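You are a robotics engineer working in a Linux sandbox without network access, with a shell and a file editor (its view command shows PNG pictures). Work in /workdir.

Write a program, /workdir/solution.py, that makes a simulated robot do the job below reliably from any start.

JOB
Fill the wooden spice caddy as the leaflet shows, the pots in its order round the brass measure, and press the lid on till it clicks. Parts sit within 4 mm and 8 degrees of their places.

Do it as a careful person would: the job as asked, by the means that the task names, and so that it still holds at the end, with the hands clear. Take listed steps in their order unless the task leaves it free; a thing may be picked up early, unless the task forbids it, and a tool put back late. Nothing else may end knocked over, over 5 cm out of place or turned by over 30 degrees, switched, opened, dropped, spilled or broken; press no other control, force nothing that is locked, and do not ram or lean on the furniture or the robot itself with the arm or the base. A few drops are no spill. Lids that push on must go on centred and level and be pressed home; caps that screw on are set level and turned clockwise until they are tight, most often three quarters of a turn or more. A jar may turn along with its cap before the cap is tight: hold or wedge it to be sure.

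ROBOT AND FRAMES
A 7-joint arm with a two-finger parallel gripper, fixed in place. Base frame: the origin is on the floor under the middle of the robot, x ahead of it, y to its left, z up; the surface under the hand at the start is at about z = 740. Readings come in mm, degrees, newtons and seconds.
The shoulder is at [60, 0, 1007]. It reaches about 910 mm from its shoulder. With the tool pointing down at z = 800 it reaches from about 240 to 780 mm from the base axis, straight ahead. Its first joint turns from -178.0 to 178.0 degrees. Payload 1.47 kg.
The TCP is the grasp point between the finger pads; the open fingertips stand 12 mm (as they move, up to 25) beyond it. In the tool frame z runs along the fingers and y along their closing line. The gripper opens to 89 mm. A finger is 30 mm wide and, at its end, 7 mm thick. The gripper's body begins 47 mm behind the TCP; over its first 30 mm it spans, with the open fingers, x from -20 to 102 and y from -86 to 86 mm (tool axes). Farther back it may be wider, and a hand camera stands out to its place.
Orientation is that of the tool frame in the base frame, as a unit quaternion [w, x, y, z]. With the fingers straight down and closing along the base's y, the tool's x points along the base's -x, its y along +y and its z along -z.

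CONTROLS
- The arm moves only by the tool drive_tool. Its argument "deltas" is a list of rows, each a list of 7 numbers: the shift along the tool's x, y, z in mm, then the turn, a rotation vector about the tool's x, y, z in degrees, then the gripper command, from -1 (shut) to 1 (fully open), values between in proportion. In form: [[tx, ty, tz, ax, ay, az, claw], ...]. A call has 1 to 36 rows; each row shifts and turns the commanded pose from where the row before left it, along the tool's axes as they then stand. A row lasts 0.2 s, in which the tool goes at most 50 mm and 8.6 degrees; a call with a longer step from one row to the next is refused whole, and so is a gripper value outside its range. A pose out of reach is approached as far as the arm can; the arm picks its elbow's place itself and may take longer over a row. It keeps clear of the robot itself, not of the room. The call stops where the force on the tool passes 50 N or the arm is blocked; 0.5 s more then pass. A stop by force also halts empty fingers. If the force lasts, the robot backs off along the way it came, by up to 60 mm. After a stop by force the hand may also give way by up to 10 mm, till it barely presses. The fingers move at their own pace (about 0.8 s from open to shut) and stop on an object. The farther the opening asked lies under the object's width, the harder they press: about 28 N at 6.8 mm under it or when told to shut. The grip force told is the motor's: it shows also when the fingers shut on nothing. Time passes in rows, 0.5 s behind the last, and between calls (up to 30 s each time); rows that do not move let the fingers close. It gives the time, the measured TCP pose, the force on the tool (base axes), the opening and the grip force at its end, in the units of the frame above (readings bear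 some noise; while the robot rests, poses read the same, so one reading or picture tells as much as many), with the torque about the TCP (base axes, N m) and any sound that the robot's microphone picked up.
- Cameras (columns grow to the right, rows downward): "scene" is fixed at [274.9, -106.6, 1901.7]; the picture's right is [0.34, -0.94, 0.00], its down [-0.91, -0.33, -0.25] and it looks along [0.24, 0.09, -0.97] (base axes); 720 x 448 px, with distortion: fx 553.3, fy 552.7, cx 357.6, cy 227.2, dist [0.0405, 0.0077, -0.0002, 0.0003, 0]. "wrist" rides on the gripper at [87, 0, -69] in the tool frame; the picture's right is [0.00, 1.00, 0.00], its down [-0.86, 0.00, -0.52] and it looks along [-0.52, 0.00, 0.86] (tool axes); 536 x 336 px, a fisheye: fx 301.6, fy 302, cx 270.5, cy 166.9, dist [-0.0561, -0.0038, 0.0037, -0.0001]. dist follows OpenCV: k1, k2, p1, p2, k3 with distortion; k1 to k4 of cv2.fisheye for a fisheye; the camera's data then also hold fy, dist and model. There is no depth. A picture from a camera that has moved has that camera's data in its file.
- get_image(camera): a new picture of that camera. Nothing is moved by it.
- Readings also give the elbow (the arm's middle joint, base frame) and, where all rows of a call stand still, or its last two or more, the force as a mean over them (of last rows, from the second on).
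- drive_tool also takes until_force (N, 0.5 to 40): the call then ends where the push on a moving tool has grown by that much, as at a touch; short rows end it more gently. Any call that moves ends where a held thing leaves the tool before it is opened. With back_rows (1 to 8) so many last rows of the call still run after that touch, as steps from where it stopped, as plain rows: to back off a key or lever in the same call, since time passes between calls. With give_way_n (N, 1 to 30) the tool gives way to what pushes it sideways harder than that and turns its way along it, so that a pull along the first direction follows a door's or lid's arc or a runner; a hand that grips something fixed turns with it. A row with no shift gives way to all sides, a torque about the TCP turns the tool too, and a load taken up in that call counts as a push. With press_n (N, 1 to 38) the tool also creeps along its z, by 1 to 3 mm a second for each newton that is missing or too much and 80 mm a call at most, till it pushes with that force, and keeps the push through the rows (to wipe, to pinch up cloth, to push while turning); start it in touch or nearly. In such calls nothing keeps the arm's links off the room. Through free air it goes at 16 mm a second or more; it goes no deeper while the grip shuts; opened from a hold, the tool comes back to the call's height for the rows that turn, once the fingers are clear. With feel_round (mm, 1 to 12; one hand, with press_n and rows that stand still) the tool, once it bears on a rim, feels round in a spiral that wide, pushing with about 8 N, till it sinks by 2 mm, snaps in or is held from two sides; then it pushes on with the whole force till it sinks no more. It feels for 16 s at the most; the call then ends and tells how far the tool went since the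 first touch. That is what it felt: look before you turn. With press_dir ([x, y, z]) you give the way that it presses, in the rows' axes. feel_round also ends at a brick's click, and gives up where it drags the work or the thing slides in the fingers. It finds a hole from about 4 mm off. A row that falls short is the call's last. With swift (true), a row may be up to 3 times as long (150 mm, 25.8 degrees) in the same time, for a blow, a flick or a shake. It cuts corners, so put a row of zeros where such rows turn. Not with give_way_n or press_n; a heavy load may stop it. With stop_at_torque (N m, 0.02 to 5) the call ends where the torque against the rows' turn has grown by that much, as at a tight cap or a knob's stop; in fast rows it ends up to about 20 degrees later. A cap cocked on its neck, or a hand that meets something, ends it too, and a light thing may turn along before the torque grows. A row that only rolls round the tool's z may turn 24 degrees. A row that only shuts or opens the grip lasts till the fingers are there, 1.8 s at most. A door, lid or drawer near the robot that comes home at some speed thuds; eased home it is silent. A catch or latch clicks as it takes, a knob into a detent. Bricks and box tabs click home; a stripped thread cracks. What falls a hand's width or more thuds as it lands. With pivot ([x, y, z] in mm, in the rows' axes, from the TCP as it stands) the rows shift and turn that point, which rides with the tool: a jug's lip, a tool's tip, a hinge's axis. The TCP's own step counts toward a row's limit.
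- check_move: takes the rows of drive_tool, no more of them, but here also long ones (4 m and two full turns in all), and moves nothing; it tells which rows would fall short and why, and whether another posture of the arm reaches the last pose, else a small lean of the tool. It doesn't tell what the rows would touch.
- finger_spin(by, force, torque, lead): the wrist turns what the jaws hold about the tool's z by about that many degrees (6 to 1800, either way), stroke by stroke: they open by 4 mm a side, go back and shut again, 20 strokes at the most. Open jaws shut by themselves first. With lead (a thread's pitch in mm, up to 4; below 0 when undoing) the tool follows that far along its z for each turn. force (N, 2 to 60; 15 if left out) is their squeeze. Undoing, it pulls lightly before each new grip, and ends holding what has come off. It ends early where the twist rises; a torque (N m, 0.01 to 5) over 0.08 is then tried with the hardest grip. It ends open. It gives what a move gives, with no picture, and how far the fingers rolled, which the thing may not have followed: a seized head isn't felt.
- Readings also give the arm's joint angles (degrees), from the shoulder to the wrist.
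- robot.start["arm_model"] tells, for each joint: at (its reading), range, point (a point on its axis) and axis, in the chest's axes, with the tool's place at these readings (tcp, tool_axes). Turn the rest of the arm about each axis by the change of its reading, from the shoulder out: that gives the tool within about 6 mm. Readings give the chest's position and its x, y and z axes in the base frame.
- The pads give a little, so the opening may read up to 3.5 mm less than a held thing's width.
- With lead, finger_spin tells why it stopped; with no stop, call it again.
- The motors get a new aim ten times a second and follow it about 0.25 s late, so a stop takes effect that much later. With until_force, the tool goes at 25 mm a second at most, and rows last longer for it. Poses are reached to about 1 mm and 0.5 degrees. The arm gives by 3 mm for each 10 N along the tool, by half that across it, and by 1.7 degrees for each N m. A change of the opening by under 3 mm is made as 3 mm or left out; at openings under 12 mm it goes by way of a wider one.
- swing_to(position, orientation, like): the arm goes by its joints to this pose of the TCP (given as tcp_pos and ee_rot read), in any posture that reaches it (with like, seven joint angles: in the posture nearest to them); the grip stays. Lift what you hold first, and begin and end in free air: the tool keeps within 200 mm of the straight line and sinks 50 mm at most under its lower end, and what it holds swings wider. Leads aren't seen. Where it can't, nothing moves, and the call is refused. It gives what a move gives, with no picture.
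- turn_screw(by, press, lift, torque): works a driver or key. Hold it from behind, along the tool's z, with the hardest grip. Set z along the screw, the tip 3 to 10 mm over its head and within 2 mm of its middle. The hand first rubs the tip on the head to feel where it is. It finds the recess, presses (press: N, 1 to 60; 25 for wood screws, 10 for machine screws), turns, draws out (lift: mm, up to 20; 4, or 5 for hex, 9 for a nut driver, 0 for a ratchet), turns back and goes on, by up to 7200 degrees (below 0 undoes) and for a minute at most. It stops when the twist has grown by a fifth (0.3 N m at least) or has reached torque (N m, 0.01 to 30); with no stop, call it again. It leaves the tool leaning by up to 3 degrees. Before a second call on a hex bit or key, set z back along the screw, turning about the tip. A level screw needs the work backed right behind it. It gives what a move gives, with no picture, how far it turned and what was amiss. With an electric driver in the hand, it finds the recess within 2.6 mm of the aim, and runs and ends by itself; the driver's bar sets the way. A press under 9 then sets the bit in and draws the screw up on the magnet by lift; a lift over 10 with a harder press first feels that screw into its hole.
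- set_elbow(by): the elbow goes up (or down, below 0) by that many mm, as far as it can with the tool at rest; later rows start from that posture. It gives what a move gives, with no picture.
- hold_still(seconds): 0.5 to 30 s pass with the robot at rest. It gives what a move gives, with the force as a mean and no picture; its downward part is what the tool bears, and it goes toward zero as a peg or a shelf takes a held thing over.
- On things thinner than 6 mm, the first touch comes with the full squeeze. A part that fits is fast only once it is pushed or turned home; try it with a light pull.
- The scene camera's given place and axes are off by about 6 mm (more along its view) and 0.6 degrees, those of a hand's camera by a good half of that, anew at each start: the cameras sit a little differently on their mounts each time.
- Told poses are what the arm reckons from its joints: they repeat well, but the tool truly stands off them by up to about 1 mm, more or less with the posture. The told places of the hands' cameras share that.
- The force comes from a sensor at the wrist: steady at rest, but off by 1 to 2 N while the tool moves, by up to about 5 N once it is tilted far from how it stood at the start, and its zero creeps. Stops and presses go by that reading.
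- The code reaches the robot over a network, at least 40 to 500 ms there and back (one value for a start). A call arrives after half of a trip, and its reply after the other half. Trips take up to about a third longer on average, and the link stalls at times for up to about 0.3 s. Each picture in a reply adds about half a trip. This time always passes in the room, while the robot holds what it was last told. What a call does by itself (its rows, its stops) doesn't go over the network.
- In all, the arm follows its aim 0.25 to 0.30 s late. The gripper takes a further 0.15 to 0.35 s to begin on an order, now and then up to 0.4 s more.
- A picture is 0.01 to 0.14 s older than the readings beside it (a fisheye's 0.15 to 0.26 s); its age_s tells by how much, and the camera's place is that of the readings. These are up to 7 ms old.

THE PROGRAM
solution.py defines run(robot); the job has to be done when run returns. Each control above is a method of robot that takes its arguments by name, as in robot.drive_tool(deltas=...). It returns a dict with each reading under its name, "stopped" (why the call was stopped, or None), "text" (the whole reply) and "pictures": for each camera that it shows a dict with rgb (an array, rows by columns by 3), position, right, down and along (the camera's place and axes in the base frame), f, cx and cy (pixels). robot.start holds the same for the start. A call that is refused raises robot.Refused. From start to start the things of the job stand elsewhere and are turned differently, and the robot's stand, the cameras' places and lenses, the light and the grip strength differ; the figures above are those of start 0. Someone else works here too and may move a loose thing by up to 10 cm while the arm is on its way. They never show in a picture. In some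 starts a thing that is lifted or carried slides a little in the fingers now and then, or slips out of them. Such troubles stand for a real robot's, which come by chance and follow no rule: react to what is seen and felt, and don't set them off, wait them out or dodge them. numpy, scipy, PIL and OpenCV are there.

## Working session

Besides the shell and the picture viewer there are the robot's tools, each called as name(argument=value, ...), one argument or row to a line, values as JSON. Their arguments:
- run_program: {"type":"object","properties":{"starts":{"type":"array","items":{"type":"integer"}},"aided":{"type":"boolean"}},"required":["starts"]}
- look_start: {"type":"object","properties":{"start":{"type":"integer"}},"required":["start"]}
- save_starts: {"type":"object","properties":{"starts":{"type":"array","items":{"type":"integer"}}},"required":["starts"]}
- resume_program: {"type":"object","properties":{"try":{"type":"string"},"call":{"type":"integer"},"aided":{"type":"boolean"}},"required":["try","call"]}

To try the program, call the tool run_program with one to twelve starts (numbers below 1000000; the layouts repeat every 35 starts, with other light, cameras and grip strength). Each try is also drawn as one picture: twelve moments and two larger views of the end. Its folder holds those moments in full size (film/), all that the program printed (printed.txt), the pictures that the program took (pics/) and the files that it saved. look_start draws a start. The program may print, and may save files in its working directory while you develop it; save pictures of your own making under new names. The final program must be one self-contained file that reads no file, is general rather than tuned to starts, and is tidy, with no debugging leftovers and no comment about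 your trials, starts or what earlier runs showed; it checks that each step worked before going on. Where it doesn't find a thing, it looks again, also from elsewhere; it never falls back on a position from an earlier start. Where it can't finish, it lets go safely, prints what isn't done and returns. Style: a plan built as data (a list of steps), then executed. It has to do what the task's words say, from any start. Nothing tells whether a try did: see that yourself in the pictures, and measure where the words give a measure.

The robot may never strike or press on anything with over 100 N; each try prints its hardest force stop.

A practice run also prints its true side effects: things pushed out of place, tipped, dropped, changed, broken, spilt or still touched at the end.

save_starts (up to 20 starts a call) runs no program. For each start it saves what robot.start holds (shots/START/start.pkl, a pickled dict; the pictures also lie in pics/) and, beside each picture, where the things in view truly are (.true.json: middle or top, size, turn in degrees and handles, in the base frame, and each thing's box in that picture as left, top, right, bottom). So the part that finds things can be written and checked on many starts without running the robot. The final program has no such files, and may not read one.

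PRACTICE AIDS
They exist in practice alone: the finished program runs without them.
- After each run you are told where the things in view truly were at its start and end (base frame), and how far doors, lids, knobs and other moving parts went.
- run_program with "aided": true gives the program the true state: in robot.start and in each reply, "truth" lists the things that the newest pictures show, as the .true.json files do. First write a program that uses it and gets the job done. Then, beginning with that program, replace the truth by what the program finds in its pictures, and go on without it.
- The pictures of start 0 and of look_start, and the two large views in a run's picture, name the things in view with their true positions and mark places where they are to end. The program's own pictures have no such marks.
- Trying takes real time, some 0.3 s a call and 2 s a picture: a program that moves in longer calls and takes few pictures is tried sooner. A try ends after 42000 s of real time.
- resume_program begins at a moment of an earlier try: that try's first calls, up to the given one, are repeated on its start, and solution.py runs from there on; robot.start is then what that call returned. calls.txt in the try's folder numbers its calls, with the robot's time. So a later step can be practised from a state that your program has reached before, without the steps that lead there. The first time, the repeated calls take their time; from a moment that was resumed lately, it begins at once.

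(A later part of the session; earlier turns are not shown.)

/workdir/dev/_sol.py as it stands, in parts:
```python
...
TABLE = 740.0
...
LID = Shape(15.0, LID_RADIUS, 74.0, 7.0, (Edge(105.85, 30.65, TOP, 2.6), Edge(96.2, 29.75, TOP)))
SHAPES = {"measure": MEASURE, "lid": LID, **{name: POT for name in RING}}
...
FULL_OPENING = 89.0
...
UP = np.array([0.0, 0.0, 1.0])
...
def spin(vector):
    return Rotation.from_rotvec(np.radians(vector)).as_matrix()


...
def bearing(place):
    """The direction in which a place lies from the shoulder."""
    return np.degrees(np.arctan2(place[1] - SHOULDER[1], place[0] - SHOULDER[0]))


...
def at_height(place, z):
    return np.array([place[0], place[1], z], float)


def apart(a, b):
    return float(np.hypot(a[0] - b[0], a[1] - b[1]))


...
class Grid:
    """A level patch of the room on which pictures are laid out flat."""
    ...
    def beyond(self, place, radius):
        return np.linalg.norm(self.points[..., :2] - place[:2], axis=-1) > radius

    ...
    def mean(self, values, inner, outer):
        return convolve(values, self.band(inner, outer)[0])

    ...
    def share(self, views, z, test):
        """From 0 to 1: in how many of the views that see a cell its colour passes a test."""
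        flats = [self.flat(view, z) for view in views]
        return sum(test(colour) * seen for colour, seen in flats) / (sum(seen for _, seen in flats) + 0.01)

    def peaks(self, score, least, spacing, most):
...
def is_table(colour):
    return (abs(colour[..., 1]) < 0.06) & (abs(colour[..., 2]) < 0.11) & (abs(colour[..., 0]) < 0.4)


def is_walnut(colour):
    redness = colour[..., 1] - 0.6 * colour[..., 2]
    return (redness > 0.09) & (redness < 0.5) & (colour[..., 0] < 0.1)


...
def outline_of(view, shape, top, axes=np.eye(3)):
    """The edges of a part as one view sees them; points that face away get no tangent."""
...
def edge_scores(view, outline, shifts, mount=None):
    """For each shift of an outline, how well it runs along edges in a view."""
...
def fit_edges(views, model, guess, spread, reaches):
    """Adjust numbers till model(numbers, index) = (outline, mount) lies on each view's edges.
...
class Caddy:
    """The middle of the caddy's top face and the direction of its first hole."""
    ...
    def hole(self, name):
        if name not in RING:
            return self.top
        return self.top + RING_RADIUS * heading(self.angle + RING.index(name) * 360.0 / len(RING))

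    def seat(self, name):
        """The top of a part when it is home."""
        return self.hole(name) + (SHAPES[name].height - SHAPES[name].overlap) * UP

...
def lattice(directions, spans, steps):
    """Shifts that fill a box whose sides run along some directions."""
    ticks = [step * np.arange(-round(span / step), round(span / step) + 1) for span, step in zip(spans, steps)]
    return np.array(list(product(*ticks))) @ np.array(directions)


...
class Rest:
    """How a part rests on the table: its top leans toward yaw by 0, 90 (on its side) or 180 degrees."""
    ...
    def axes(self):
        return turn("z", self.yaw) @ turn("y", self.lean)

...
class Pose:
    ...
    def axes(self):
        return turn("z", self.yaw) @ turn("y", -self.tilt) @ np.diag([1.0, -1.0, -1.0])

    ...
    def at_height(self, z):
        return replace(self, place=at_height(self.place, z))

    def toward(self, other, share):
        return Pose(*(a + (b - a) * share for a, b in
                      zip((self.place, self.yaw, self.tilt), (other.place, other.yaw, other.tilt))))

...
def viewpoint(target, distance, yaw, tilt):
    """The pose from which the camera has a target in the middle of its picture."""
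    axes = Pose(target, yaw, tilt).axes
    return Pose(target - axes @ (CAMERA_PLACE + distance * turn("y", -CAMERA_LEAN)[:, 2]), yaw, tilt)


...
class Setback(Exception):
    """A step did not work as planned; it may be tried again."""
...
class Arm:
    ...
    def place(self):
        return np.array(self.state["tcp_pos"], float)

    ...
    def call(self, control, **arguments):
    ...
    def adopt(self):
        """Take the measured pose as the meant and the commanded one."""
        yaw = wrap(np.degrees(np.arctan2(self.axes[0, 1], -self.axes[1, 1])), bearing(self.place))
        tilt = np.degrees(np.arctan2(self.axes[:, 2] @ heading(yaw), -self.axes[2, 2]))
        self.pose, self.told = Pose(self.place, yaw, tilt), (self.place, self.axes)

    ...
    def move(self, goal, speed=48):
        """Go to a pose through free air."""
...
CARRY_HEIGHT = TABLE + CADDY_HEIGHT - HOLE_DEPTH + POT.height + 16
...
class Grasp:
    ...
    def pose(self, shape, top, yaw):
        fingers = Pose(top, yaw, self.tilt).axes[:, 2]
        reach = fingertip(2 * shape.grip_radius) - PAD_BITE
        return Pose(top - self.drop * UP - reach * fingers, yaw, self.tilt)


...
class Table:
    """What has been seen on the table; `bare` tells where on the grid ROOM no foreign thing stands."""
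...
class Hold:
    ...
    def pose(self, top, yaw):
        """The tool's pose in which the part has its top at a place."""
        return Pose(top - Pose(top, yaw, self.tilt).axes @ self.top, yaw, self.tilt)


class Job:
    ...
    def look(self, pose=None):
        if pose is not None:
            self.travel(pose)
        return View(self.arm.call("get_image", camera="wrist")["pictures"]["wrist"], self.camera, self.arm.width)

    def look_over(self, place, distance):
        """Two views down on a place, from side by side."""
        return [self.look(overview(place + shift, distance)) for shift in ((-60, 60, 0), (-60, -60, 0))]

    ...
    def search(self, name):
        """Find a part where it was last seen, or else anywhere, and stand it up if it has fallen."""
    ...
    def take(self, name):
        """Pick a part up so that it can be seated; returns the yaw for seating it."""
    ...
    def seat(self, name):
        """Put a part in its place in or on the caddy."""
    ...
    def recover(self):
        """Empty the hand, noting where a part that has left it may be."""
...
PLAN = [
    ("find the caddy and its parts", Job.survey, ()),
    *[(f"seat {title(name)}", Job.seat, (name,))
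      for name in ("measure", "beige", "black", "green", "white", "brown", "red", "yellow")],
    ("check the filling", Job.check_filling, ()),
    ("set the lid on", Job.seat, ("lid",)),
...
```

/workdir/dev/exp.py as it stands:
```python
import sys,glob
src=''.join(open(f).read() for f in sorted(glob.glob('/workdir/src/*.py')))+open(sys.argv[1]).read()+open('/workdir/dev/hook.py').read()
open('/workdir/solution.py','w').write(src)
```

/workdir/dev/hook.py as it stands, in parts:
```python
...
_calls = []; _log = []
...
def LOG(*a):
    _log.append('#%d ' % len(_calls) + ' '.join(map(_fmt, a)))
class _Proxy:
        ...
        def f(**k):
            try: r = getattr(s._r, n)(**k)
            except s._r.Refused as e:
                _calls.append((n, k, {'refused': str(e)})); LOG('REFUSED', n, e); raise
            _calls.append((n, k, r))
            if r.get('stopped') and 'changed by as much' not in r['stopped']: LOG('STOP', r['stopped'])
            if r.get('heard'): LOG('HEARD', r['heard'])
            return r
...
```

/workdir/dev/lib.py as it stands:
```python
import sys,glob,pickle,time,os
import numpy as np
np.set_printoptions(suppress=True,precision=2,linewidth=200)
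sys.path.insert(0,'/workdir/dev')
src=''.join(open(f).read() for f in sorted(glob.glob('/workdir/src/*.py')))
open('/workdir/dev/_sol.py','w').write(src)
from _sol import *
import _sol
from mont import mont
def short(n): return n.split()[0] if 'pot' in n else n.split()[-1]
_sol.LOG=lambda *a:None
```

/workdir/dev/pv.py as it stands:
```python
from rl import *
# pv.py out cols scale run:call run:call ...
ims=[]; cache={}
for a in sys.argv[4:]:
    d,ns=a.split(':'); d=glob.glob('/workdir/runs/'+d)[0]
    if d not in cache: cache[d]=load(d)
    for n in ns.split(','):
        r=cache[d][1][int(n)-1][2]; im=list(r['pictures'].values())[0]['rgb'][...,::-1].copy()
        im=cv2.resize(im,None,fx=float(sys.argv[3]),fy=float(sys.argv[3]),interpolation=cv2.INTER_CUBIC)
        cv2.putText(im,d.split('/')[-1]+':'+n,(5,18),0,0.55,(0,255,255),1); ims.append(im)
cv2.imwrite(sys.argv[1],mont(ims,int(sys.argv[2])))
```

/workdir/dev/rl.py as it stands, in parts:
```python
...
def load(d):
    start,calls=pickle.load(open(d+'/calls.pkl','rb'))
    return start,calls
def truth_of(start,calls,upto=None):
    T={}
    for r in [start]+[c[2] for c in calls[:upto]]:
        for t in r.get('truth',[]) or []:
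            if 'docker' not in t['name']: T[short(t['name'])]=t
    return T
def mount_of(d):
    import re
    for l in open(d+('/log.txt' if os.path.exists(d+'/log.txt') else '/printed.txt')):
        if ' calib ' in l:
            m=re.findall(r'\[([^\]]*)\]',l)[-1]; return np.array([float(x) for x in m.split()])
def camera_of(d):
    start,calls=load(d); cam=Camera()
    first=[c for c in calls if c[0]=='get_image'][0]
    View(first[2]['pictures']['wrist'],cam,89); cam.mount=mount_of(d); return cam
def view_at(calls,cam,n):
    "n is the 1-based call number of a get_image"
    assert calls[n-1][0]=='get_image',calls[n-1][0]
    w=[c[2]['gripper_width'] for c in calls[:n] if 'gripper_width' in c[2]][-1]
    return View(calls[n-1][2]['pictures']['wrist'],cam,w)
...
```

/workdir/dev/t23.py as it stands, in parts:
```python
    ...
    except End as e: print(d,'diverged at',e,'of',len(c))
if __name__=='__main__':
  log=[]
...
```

View /workdir/viz/a.png

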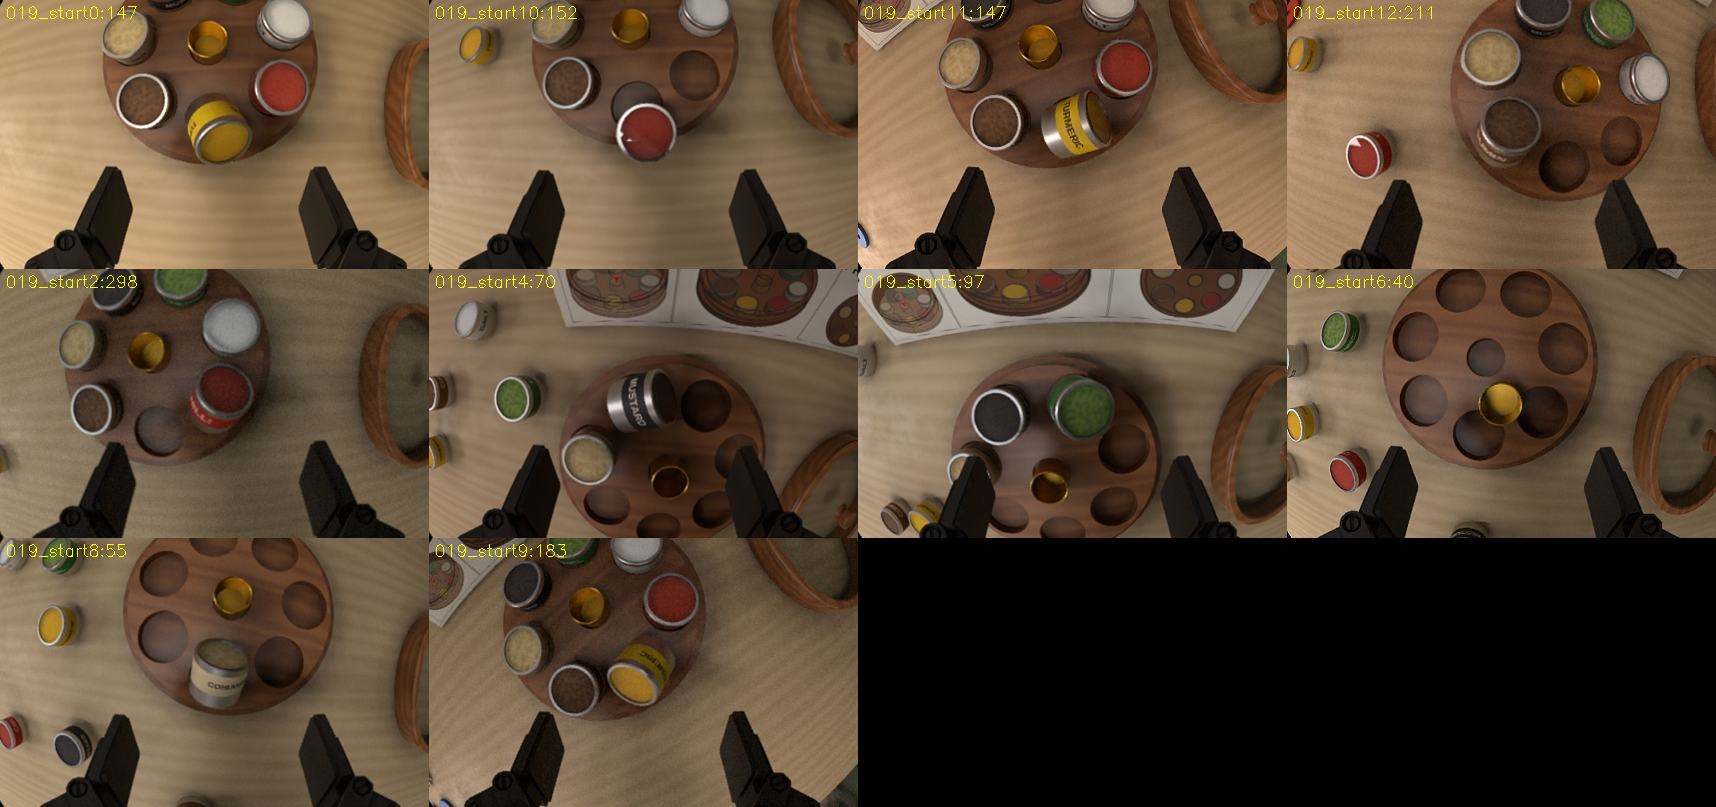

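```bash
cd /workdir/dev; cat > t24.py <<'E'
from rl import *
import re
tot=0
for d in sorted(glob.glob('../runs/01[3-9]_*')+glob.glob('../runs/02*')):
    if not os.path.exists(d+'/calls.pkl') or not os.path.exists(d+'/log.txt'): continue
    s,c=load(d); L=open(d+'/log.txt').read().splitlines()
    grips=[(int(l.split()[0][1:]),l.split()[2]) for l in L if ' gripped ' in l]; tot+=len(grips)
    cad=truth_of(s,c).get('caddy',{}).get('centre')
    for n,(k,a,r) in enumerate(c,1):
        if 'left the tool' in str(r.get('stopped')):
            g=[x for x in grips if x[0]<n][-1]
            tg=[x[2]['t'] for x in c[:g[0]] if 't' in x[2]][-1]
            T=truth_of(s,c,n+8).get(g[1],{})
            prev=[x[2]['tcp_pos'] for x in c[:n-1] if 'tcp_pos' in x[2]][-1]
            print(d[8:],g[1],'call+%d'%(n-g[0]),r['stopped'].split(':')[0][11:],'of',len(a['deltas']),'dt %.1f'%(r['t']-tg),'moved %.0f'%np.linalg.norm(np.subtract(r['tcp_pos'],prev)),'tcp to caddy %.0f'%(apart(r['tcp_pos'],cad) if cad else -1),'ends %.0f from tcp'%apart(T.get('centre',[0,0]),r['tcp_pos']),T.get('tilt'))
print(tot,'grips')
E
python3 t24.py
```

```text
013_start8 black call+1 row 6 of 7 dt 2.7 moved 72 tcp to caddy 242 ends 11 from tcp 0
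014_start15 beige call+1 row 7 of 7 dt 2.4 moved 80 tcp to caddy 334 ends 43 from tcp 0
014_start15 white call+1 row 7 of 7 dt 1.9 moved 79 tcp to caddy 245 ends 62 from tcp 90
014_start8 lid call+1 row 7 of 7 dt 2.8 moved 79 tcp to caddy 348 ends 5 from tcp 0
017_start13 green call+1 row 7 of 7 dt 2.5 moved 78 tcp to caddy 446 ends 62 from tcp 90
017_start13 red call+2 row 10 of 17 dt 5.0 moved 227 tcp to caddy 128 ends 73 from tcp 0
017_start13 yellow call+1 row 6 of 7 dt 2.3 moved 74 tcp to caddy 276 ends 14 from tcp 0
017_start13 lid call+2 row 5 of 16 dt 4.0 moved 80 tcp to caddy 264 ends 44 from tcp 0
017_start15 measure call+2 row 9 of 15 dt 4.5 moved 213 tcp to caddy 106 ends 71 from tcp 0
017_start15 lid call+1 row 5 of 7 dt 1.7 moved 70 tcp to caddy 306 ends 11 from tcp 0
017_start21 black call+1 row 6 of 7 dt 2.1 moved 73 tcp to caddy 377 ends 8 from tcp 0
017_start29 beige call+2 row 6 of 12 dt 4.1 moved 114 tcp to caddy 195 ends 108 from tcp 90
017_start7 white call+2 row 5 of 9 dt 4.4 moved 117 tcp to caddy 372 ends 125 from tcp 90
018_start24 lid call+1 row 6 of 7 dt 1.7 moved 76 tcp to caddy 275 ends 7 from tcp 0
018_start24 lid call+1 row 6 of 7 dt 1.9 moved 73 tcp to caddy 278 ends 5 from tcp 0
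018_start28 yellow call+2 row 13 of 16 dt 6.0 moved 330 tcp to caddy 73 ends 260 from tcp 90
018_start7 green call+2 row 6 of 19 dt 4.7 moved 86 tcp to caddy 303 ends 69 from tcp 0
341 grips
```

```bash
cd /workdir; cat > dev/x8.py <<'E'


def run(robot):
    job = Job(robot); table = job.table; arm = job.arm
    def retry(f, *a):
        for _ in range(5):
            try:
                job.recover(); return f(*a)
            except Setback as e: LOG('SETBACK', e)
        raise Setback('gave up')
    for _, action, arguments in PLAN[:9]: retry(action, job, *arguments)
    name = 'lid'
    want = {0: 170, 2: 120, 4: 80, 5: 45, 6: 20, 8: 145}[min((0, 2, 4, 5, 6, 8), key=lambda s: apart(table.caddy.top, {0: (646, -7), 2: (652, -1), 4: (675, 20), 5: (694, 7), 6: (675, 70), 8: (639, 8)}[s]))]
    def lift():
        if name not in table.loose: job.search(name)
        yaw = job.take(name)
        hover = job.hold.pose(at_height(table.caddy.seat(name), CARRY_HEIGHT + SHAPES[name].height), yaw)
        arm.move(arm.pose.at_height(hover.place[2]), 20)
        return hover
    hover = retry(lift)
    steps = arm.steps(hover, 35)[:36]
    n = len(steps) - 1; sh = np.linspace(0, 1, n + 1); sh = sh ** 2 * (3 - 2 * sh)
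    k = min(range(n + 1), key=lambda k: abs(apart(arm.pose.toward(hover, sh[k]).place, table.caddy.top) - want))
    wide = 2 * (job.hold.width + 8) / FULL_OPENING - 1
    arm.call("drive_tool", deltas=[[*map(float, s), -1.0 if j < k - 1 else wide] for j, s in enumerate(steps[:k + 3])])
    arm.opening = job.hold.width + 8; arm.adopt(); job.hold = None
    arm.call("hold_still", seconds=2.0)
    arm.move(arm.pose.at_height(TABLE + 200))
    v = []
    for w in job.look_over(arm.place, 380): pass
    v = [i + 1 for i, c in enumerate(_calls) if c[0] == 'get_image'][-2:]
    t = [t for t in _calls[-1][2]['truth'] if 'lid' in t['name']][0]
    c = np.array(t['centre'], float)
    for yaw in (-45, 45):
        job.look(viewpoint(c + 10 * UP, 280, bearing(c) + yaw, 5)); v.append(len(_calls))
    LOG('sample', name, v, c, t['tilt'], t['yaw'], table.seated, apart(c, table.caddy.top), [(t['name'], t['tilt']) for t in _calls[-1][2]['truth'] if t['tilt'] > 2])
E
python3 dev/exp.py dev/x8.py
```

```text
(no output)
```

run_program(
  starts=[0,2,4,5,6,8],
  aided=true,
)

```text
start 0: the program ran to its end; ended at 298 s after 161 calls; force stops 0; side effects: none; picture: runs/020_start0/film.png
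truly, at the start (base frame, mm): round wooden spice caddy middle [646.0, -7.0, 757.0], turned -86.0 degrees; yellow turmeric pot middle [786.0, 342.0, 761.0], turned 13.0 degrees; red chilli pot middle [347.0, 250.0, 761.0], turned -86.0 degrees; white salt pot middle [724.0, 170.0, 761.0], turned -53.0 degrees; green fennel pot middle [692.0, 329.0, 761.0], turned -34.0 degrees; black mustard pot middle [587.0, 157.0, 761.0], turned 62.0 degrees; beige coriander pot middle [455.0, 273.0, 761.0], turned 22.0 degrees; brown cumin pot middle [594.0, 326.0, 761.0], turned -131.0 degrees; brass measure middle [459.0, -11.0, 760.0], turned -170.0 degrees; wooden window lid middle [588.0, -334.0, 777.0], turned -59.0 degrees
truly, at the end (base frame, mm): round wooden spice caddy middle [646.0, -7.0, 757.0], turned -86.0 degrees; yellow turmeric pot middle [574.0, -11.0, 781.0], turned -88.0 degrees; red chilli pot middle [605.0, -65.0, 781.0], turned -139.0 degrees; white salt pot middle [667.0, -74.0, 781.0], turned -81.0 degrees; green fennel pot middle [714.0, -32.0, 781.0], turned -110.0 degrees; black mustard pot middle [710.0, 30.0, 781.0], turned 48.0 degrees; beige coriander pot middle [656.0, 65.0, 781.0], turned -6.0 degrees; brown cumin pot middle [597.0, 47.0, 781.0], turned -158.0 degrees; brass measure middle [646.0, -7.0, 780.0], turned -169.0 degrees; wooden window lid middle [607.0, -168.0, 809.0], turned -41.0 degrees; spice caddy leaflet middle [877.0, -5.0, 873.0], turned -91.0 degrees

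start 2: the program ran to its end; ended at 298 s after 161 calls; force stops 0; side effects: none; picture: runs/020_start2/film.png
truly, at the start (base frame, mm): round wooden spice caddy middle [652.0, -1.0, 757.0], turned -93.0 degrees; yellow turmeric pot middle [542.0, 323.0, 761.0], turned -110.0 degrees; red chilli pot middle [479.0, 83.0, 761.0], turned 166.0 degrees; white salt pot middle [727.0, 203.0, 761.0], turned 106.0 degrees; green fennel pot middle [809.0, 248.0, 761.0], turned -162.0 degrees; black mustard pot middle [572.0, 166.0, 761.0], turned 111.0 degrees; beige coriander pot middle [415.0, -1.0, 761.0], turned 98.0 degrees; brown cumin pot middle [645.0, 203.0, 761.0], turned -179.0 degrees; brass measure middle [443.0, -111.0, 760.0], turned 29.0 degrees; wooden window lid middle [594.0, -330.0, 777.0], turned -102.0 degrees
truly, at the end (base frame, mm): round wooden spice caddy middle [652.0, -1.0, 757.0], turned -93.0 degrees; yellow turmeric pot middle [580.0, 4.0, 781.0], turned -68.0 degrees; red chilli pot middle [603.0, -55.0, 781.0], turned 149.0 degrees; white salt pot middle [663.0, -72.0, 781.0], turned 87.0 degrees; green fennel pot middle [715.0, -34.0, 781.0], turned -132.0 degrees; black mustard pot middle [717.0, 26.0, 781.0], turned 91.0 degrees; beige coriander pot middle [670.0, 67.0, 781.0], turned 104.0 degrees; brown cumin pot middle [609.0, 57.0, 781.0], turned 168.0 degrees; brass measure middle [652.0, -2.0, 780.0], turned 43.0 degrees; wooden window lid middle [640.0, -97.0, 814.0], turned -83.0 degrees; spice caddy leaflet middle [884.0, -50.0, 873.0], turned -90.0 degrees

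start 4: the program ran to its end; ended at 304 s after 169 calls; force stops 0; side effects: none; picture: runs/020_start4/film.png
truly, at the start (base frame, mm): round wooden spice caddy middle [675.0, 20.0, 757.0], turned -90.0 degrees; yellow turmeric pot middle [641.0, 355.0, 761.0], turned -59.0 degrees; red chilli pot middle [446.0, 283.0, 761.0], turned -36.0 degrees; white salt pot middle [823.0, 259.0, 761.0], turned -96.0 degrees; green fennel pot middle [734.0, 176.0, 761.0], turned 6.0 degrees; black mustard pot middle [514.0, 90.0, 761.0], turned -23.0 degrees; beige coriander pot middle [570.0, 223.0, 761.0], turned -178.0 degrees; brown cumin pot middle [731.0, 333.0, 761.0], turned -26.0 degrees; brass measure middle [528.0, -18.0, 760.0], turned -26.0 degrees; wooden window lid middle [601.0, -248.0, 777.0], turned -71.0 degrees
truly, at the end (base frame, mm): round wooden spice caddy middle [675.0, 20.0, 757.0], turned -90.0 degrees; yellow turmeric pot middle [603.0, 20.0, 781.0], turned -15.0 degrees; red chilli pot middle [629.0, -37.0, 781.0], turned -76.0 degrees; white salt pot middle [690.0, -50.0, 781.0], turned -116.0 degrees; green fennel pot middle [741.0, -10.0, 781.0], turned -56.0 degrees; black mustard pot middle [740.0, 53.0, 781.0], turned -32.0 degrees; beige coriander pot middle [690.0, 91.0, 781.0], turned 166.0 degrees; brown cumin pot middle [631.0, 77.0, 781.0], turned -48.0 degrees; brass measure middle [675.0, 19.0, 780.0], turned -23.0 degrees; wooden window lid middle [672.0, -23.0, 813.0], turned -51.0 degrees; spice caddy leaflet middle [915.0, -72.0, 873.0], turned -88.0 degrees

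start 5: the program ran to its end; ended at 305 s after 169 calls; force stops 0; side effects: none; picture: runs/020_start5/film.png
truly, at the start (base frame, mm): round wooden spice caddy middle [694.0, 7.0, 757.0], turned -84.0 degrees; yellow turmeric pot middle [610.0, 182.0, 761.0], turned 164.0 degrees; red chilli pot middle [504.0, 153.0, 761.0], turned 175.0 degrees; white salt pot middle [825.0, 283.0, 761.0], turned -118.0 degrees; green fennel pot middle [719.0, 230.0, 761.0], turned 7.0 degrees; black mustard pot middle [473.0, -72.0, 761.0], turned 71.0 degrees; beige coriander pot middle [658.0, 338.0, 761.0], turned 4.0 degrees; brown cumin pot middle [593.0, 257.0, 761.0], turned 157.0 degrees; brass measure middle [469.0, -179.0, 760.0], turned -49.0 degrees; wooden window lid middle [692.0, -287.0, 777.0], turned 89.0 degrees
truly, at the end (base frame, mm): round wooden spice caddy middle [694.0, 7.0, 757.0], turned -84.0 degrees; yellow turmeric pot middle [623.0, -1.0, 781.0], turned 77.0 degrees; red chilli pot middle [654.0, -53.0, 781.0], turned 151.0 degrees; white salt pot middle [716.0, -62.0, 781.0], turned -134.0 degrees; green fennel pot middle [762.0, -16.0, 781.0], turned -59.0 degrees; black mustard pot middle [754.0, 46.0, 781.0], turned 85.0 degrees; beige coriander pot middle [702.0, 79.0, 781.0], turned -18.0 degrees; brown cumin pot middle [642.0, 59.0, 781.0], turned 115.0 degrees; brass measure middle [693.0, 7.0, 780.0], turned -26.0 degrees; wooden window lid middle [686.0, -38.0, 812.0], turned 112.0 degrees; spice caddy leaflet middle [934.0, 0.0, 873.0], turned -90.0 degrees

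start 6: the program ran to its end; ended at 318 s after 183 calls; force stops 0; side effects: none; picture: runs/020_start6/film.png
truly, at the start (base frame, mm): round wooden spice caddy middle [675.0, 70.0, 757.0], turned -90.0 degrees; yellow turmeric pot middle [580.0, 323.0, 761.0], turned 2.0 degrees; red chilli pot middle [534.0, 231.0, 761.0], turned -148.0 degrees; white salt pot middle [665.0, 357.0, 761.0], turned -153.0 degrees; green fennel pot middle [699.0, 245.0, 761.0], turned 43.0 degrees; black mustard pot middle [459.0, 76.0, 761.0], turned 14.0 degrees; beige coriander pot middle [489.0, 406.0, 761.0], turned 20.0 degrees; brown cumin pot middle [823.0, 346.0, 761.0], turned 169.0 degrees; brass measure middle [499.0, -7.0, 760.0], turned -173.0 degrees; wooden window lid middle [613.0, -218.0, 777.0], turned -175.0 degrees
truly, at the end (base frame, mm): round wooden spice caddy middle [675.0, 70.0, 757.0], turned -90.0 degrees; yellow turmeric pot middle [602.0, 69.0, 781.0], turned 47.0 degrees; red chilli pot middle [629.0, 14.0, 781.0], turned -168.0 degrees; white salt pot middle [690.0, 1.0, 781.0], turned 176.0 degrees; green fennel pot middle [739.0, 39.0, 781.0], turned 71.0 degrees; black mustard pot middle [739.0, 101.0, 781.0], turned 5.0 degrees; beige coriander pot middle [690.0, 142.0, 781.0], turned -10.0 degrees; brown cumin pot middle [631.0, 124.0, 784.0], turned 157.0 degrees; brass measure middle [674.0, 70.0, 780.0], turned -167.0 degrees; wooden window lid middle [665.0, 44.0, 816.0], turned -151.0 degrees; spice caddy leaflet middle [928.0, 32.0, 873.0], turned -90.0 degrees

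start 8: the program ran to its end; ended at 488 s after 217 calls; force stops 0; side effects: none; picture: runs/020_start8/film.png
truly, at the start (base frame, mm): round wooden spice caddy middle [639.0, 8.0, 757.0], turned -100.0 degrees; yellow turmeric pot middle [619.0, 204.0, 761.0], turned -126.0 degrees; red chilli pot middle [469.0, 327.0, 761.0], turned 150.0 degrees; white salt pot middle [742.0, 339.0, 761.0], turned -12.0 degrees; green fennel pot middle [709.0, 216.0, 761.0], turned -21.0 degrees; black mustard pot middle [476.0, 189.0, 761.0], turned 87.0 degrees; beige coriander pot middle [412.0, -48.0, 761.0], turned -159.0 degrees; brown cumin pot middle [391.0, 43.0, 761.0], turned 113.0 degrees; brass measure middle [370.0, 119.0, 760.0], turned 64.0 degrees; wooden window lid middle [568.0, -334.0, 777.0], turned -3.0 degrees
truly, at the end (base frame, mm): round wooden spice caddy middle [639.0, 8.0, 757.0], turned -100.0 degrees; yellow turmeric pot middle [567.0, 22.0, 781.0], turned -80.0 degrees; red chilli pot middle [585.0, -39.0, 781.0], turned 104.0 degrees; white salt pot middle [642.0, -63.0, 781.0], turned -53.0 degrees; green fennel pot middle [697.0, -33.0, 781.0], turned 2.0 degrees; black mustard pot middle [709.0, 28.0, 781.0], turned 55.0 degrees; beige coriander pot middle [666.0, 74.0, 781.0], turned -145.0 degrees; brown cumin pot middle [605.0, 71.0, 781.0], turned 113.0 degrees; brass measure middle [639.0, 9.0, 780.0], turned 41.0 degrees; wooden window lid middle [605.0, -110.0, 808.0], turned 12.0 degrees; spice caddy leaflet middle [884.0, 0.0, 873.0], turned -90.0 degrees
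```

```bash
cd /workdir; for d in runs/020_*; do echo "== $d"; grep -E ' (sample|SETBACK|CRASH|right) ' $d/log.txt | sed -E 's/ +/ /g' | cut -c1-220; done; cd dev; python3 - <<'E'
import glob,re,subprocess
a=[]
for d in sorted(glob.glob('../runs/020_*')):
    l=[l for l in open(d+'/log.txt') if ' sample ' in l][0]
    v=re.search(r'\((.*?)\)',l)[1].split()
    a.append(d[8:]+':'+v[0]+','+v[-1])
subprocess.run(['python3','pv.py','../viz/a.png','4','0.8']+a)
E
```

```text
== runs/020_start0
#161 sample lid (155 157 159 161) [ 607. -168. 809.] 18 -41.00 (measure beige black green white brown red yellow) 165.99 ((wooden window lid 18))
== runs/020_start2
#161 sample lid (155 157 159 161) [640. -97. 814.] 21 -83.00 (measure beige black green white brown red yellow) 94.52 ((wooden window lid 21))
== runs/020_start4
#169 sample lid (163 165 167 169) [672. -23. 813.] 20 -51.00 (measure beige black green white brown red yellow) 43.34 ((wooden window lid 20))
== runs/020_start5
#169 sample lid (163 165 167 169) [686. -38. 812.] 20 112.00 (measure beige black green white brown red yellow) 45.43 ((wooden window lid 20))
== runs/020_start6
#128 SETBACK the fingers missed the red pot
#132 SETBACK the red pot stands differently than planned for
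#183 sample lid (177 179 181 183) [665. 44. 816.] 17 -151.00 (measure beige black green white brown red yellow) 26.69 ((brown cumin pot 9) (wooden window lid 17))
== runs/020_start8
#88 SETBACK a move was stopped in row 9: the held thing left the tool
#98 right white ([761.37 231.04 763. ] 24 90) (([754.89 228.16 772.2 ] 24.00 30) ([507.67 226.79 775.7 ] 26.87 30) 46.00 [514. 230. 781.41])
#117 right white ([514.57 230.57 763. ] 24 90) (([521.05 233.46 772.2 ] 24.00 -30.00) ([501.62 222.77 771.55] 26.77 55.00) 46.00 [512. 228. 781.41])
#217 sample lid (211 213 215 217) [ 605. -110. 808.] 17 12.00 (measure beige black green white brown red yellow) 122.56 ((wooden window lid 17))
```

View /workdir/viz/a.png

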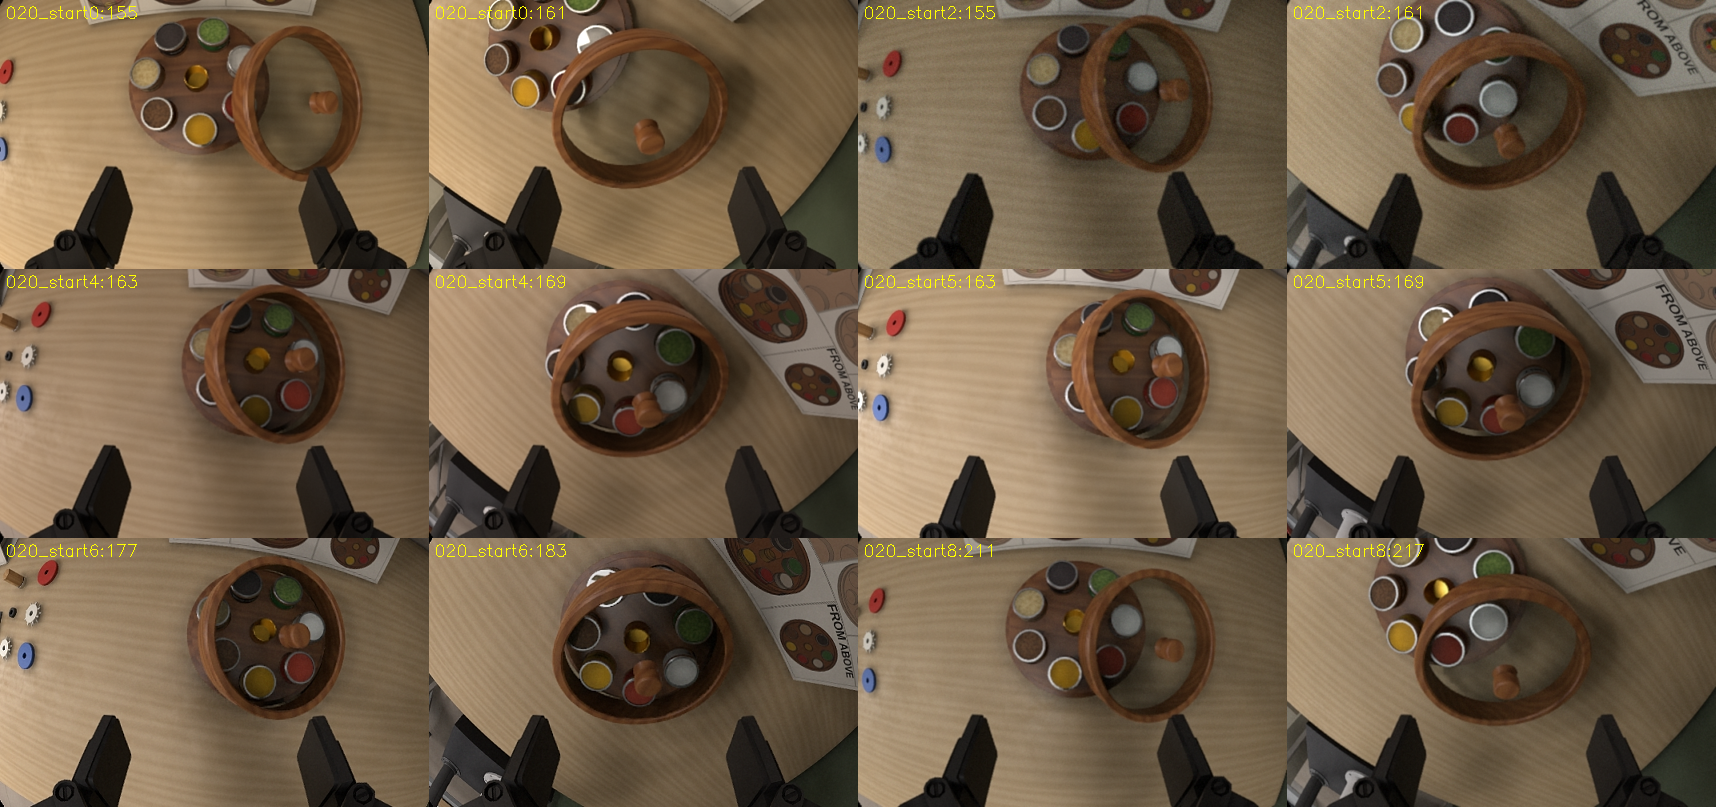

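```bash
cd /workdir/dev; cat > ps.py <<'E'
from rl import *
import re
def perched(pattern='../runs/0[12][90]_*'):
    for d in sorted(glob.glob(pattern)):
        if not os.path.exists(d+'/log.txt'): continue
        L=open(d+'/log.txt').read().splitlines(); l=[l for l in L if ' sample ' in l]
        if not l: continue
        l=l[0]; s,c=load(d); cam=camera_of(d); name=l.split()[2]
        g=re.findall(r'\((.*?)\)',l); V=[view_at(c,cam,int(n)) for n in g[0].split()]
        centre=np.array(re.search(r'\[(.*?)\]',l)[1].split(),float); tilt=float(l.split(']')[1].split()[0])
        t=Table(); m=re.search(r'\(\[(.*?)\] (\S+)\)',[l for l in L if ' calib ' in l][0]); t.caddy=Caddy(np.array(m[1].split(),float),float(m[2]))
        t.seated=g[1].split()
        yield d[8:],name,V,centre,tilt,t
E
cat > t25.py <<'E'
from ps import *
def attitudes(step, most):
    return [(yaw, lean) for lean in np.arange(0, most + 1, step)
            for yaw in np.linspace(0, 360, max(1, round(360 * np.sin(np.radians(lean)) / step)), endpoint=False)]
def outline(rest,view,shape):
    if shape is LID: return outline_of(view,shape,rest.middle+37*rest.axes[:,2],rest.axes)
    return rest.outline(view,shape)
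def fit_rest(views,shape,rest,reaches):
    def adjusted(n):
        axis=rest.axes@spin([*n[3:],0])[:,2]
        return Rest(n[:3],np.degrees(np.arctan2(axis[1],axis[0])),np.degrees(np.arccos(axis[2])))
    n,sup=fit_edges(views,lambda n,i:(outline(adjusted(n),views[i],shape),None),np.r_[rest.middle,0,0],np.array([4,4,4,8,8]),reaches)
    return adjusted(n),sup
def perch(views,shape,place,span,step,most,zs,thin,keep,reaches):
    shifts=lattice(np.eye(3),(span,span,zs),(4,4,4))
    o=[]
    for yaw,lean in attitudes(step,most):
        r=Rest(place,yaw,lean)
        sc=np.mean([edge_scores(v,outline(r,v,shape)[::thin],shifts) for v in views],axis=0)
        o.append((sc.max(),replace(r,middle=place+shifts[sc.argmax()])))
    o.sort(key=lambda x:-x[0])
    f=[fit_rest(views,shape,r,reaches) for _,r in o[:keep]]
    return max(f,key=lambda x:x[1]),[round(float(x[0]),2) for x in o[:keep]],[round(float(x[1]),2) for x in f]
def show(r): return '%s %d %d %.2f'%(np.round(r[0].middle-centre,1),r[0].yaw,r[0].lean,r[1])
if __name__=='__main__':
 for d,name,V,centre,tilt,t in perched():
    shape=SHAPES[name]; t0=time.time()
    if shape is LID:
        r,a,b=perch(V[:2],shape,at_height(t.caddy.top+(centre-t.caddy.top)*0.5,811),100,6,24,0,4,4,(5,2.5,1.2))
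    else:
        grid=Grid(t.caddy.top,110,110,2.0); z=t.caddy.top[2]+16
        odd=grid.share(V[:2],z,lambda c:~is_walnut(c)&~is_table(c))
        clear=~grid.beyond(t.caddy.top,105)
        for s in t.seated: clear&=grid.beyond(t.caddy.hole(s),SHAPES[s].radius+shape.radius-4)
        blobs=grid.mean(odd,0,shape.radius+3); blobs*=blobs>=cv2.dilate(blobs,np.ones((7,7)))
        P=grid.peaks(blobs*clear,0.1,30,5)
        print('   ',[(np.round(p[:2]-centre[:2]).tolist(),round(s,2)) for p,s in P])
        if not P: continue
        r,a,b=perch(V[:2],shape,at_height(P[0][0],z),16,15,180,8,2,4,(2.5,1.2))
    t1=time.time()
    r2=fit_rest(V[2:4],shape,r[0],(2.5,1.2,0.6))
    print(d,name,tilt,'|',show(r),a,b,'|',show(r2),'%.1fs'%(t1-t0))
E
python3 t25.py
```

```text
    [([-2.0, 0.0], 0.93)]
019_start0 yellow 38.0 | [-0.9  0.4 -3.1] -150 34 0.60 [0.58, 0.56, 0.55, 0.54] [0.6, 0.58, 0.51, 0.53] | [-0.8  0.3 -2.3] -154 36 0.47 2.4s
    [([3.0, 1.0], 0.78)]
019_start10 red 0.0 | [-0.9  0.3 -0.7] 164 0 0.79 [0.79, 0.74, 0.66, 0.65] [0.75, 0.68, 0.64, 0.79] | [-0.7  0.4 -0.6] 147 0 0.70 2.1s
    [([2.0, 1.0], 0.91)]
019_start11 yellow 65.0 | [ 2.2  0.9 -1.5] -87 63 0.57 [0.45, 0.45, 0.43, 0.39] [0.57, 0.48, 0.44, 0.4] | [ 2.2 -0.3  0.6] -91 64 0.62 2.5s
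    [([4.0, 1.0], 0.38)]
019_start12 brown 31.0 | [-0.1  3.2 -1.8] -23 30 0.59 [0.56, 0.48, 0.48, 0.47] [0.5, 0.49, 0.59, 0.42] | [-0.6  1.6 -0.1] -16 30 0.69 2.1s
    [([2.0, -2.0], 0.77)]
019_start2 red 34.0 | [-0.9 -1.9  1. ] -29 33 0.56 [0.51, 0.47, 0.45, 0.44] [0.53, 0.56, 0.48, 0.51] | [-0.7 -1.7 -0.1] -32 35 0.65 2.3s
    [([-1.0, 3.0], 0.85), ([-127.0, -103.0], 0.11)]
019_start4 black 62.0 | [-0.9  0.1 -1.7] -70 62 0.63 [0.59, 0.43, 0.42, 0.36] [0.63, 0.42, 0.41, 0.41] | [-0.7  0.2  0.2] -70 63 0.60 2.4s
    [([2.0, -1.0], 0.96), ([-92.0, -17.0], 0.24), ([-112.0, -67.0], 0.19)]
019_start5 green 17.0 | [ 1.5 -0.6 -1.4] -122 15 0.69 [0.71, 0.66, 0.63, 0.62] [0.63, 0.69, 0.64, 0.6] | [-0.1 -0.1  1.1] -112 17 0.66 2.2s
    [([4.0, 1.0], 0.84)]
019_start6 measure 0.0 | [ 1.8 -0.5 -0.7] 178 6 0.69 [0.59, 0.59, 0.59, 0.58] [0.69, 0.55, 0.69, 0.53] | [-0.  -0.4  0. ] 152 0 0.68 1.8s
    [([-2.0, -0.0], 0.51)]
019_start8 beige 58.0 | [-0.9  0.1  1.4] -14 58 0.52 [0.46, 0.42, 0.42, 0.41] [0.44, 0.41, 0.49, 0.52] | [-0.   0.3  0.1] -11 58 0.56 2.5s
    [([0.0, 3.0], 0.94)]
019_start9 yellow 43.0 | [ 0.8 -0.5 -0.8] 107 45 0.65 [0.65, 0.55, 0.53, 0.53] [0.65, 0.56, 0.5, 0.49] | [ 0.4 -0.2 -2.2] 109 43 0.69 2.4s
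020_start0 lid 18.0 | [ 0.3  0.2 -0.4] -105 17 0.81 [0.59, 0.56, 0.5, 0.46] [0.81, 0.81, 0.53, 0.75] | [ 1.1 -0.2  0.2] -106 18 0.76 2.2s
020_start2 lid 21.0 | [-0.6 -0.4 -0.8] -98 21 0.66 [0.48, 0.45, 0.42, 0.39] [0.53, 0.66, 0.59, 0.59] | [-0.4 -1.5 -0.5] -100 21 0.63 2.3s
020_start4 lid 20.0 | [-0.9  1.2 -0.9] -99 19 0.80 [0.74, 0.6, 0.57, 0.54] [0.8, 0.8, 0.78, 0.79] | [-0.1  0.7 -0.9] -99 19 0.80 2.1s
020_start5 lid 20.0 | [-0.3  0.9  0.8] -96 19 0.80 [0.74, 0.51, 0.51, 0.49] [0.8, 0.48, 0.8, 0.7] | [0.5 0.6 1. ] -97 20 0.77 2.2s
020_start6 lid 17.0 | [ 0.1 -0.6 -0.6] -108 17 0.80 [0.52, 0.51, 0.51, 0.5] [0.79, 0.8, 0.61, 0.61] | [ 0.2 -0.7 -0.4] -108 17 0.77 2.1s
020_start8 lid 17.0 | [-1.   1.2 -0.8] -129 17 0.79 [0.61, 0.58, 0.49, 0.49] [0.79, 0.79, 0.79, 0.57] | [-0.1  0.7 -0.1] -129 17 0.75 2.1s
```

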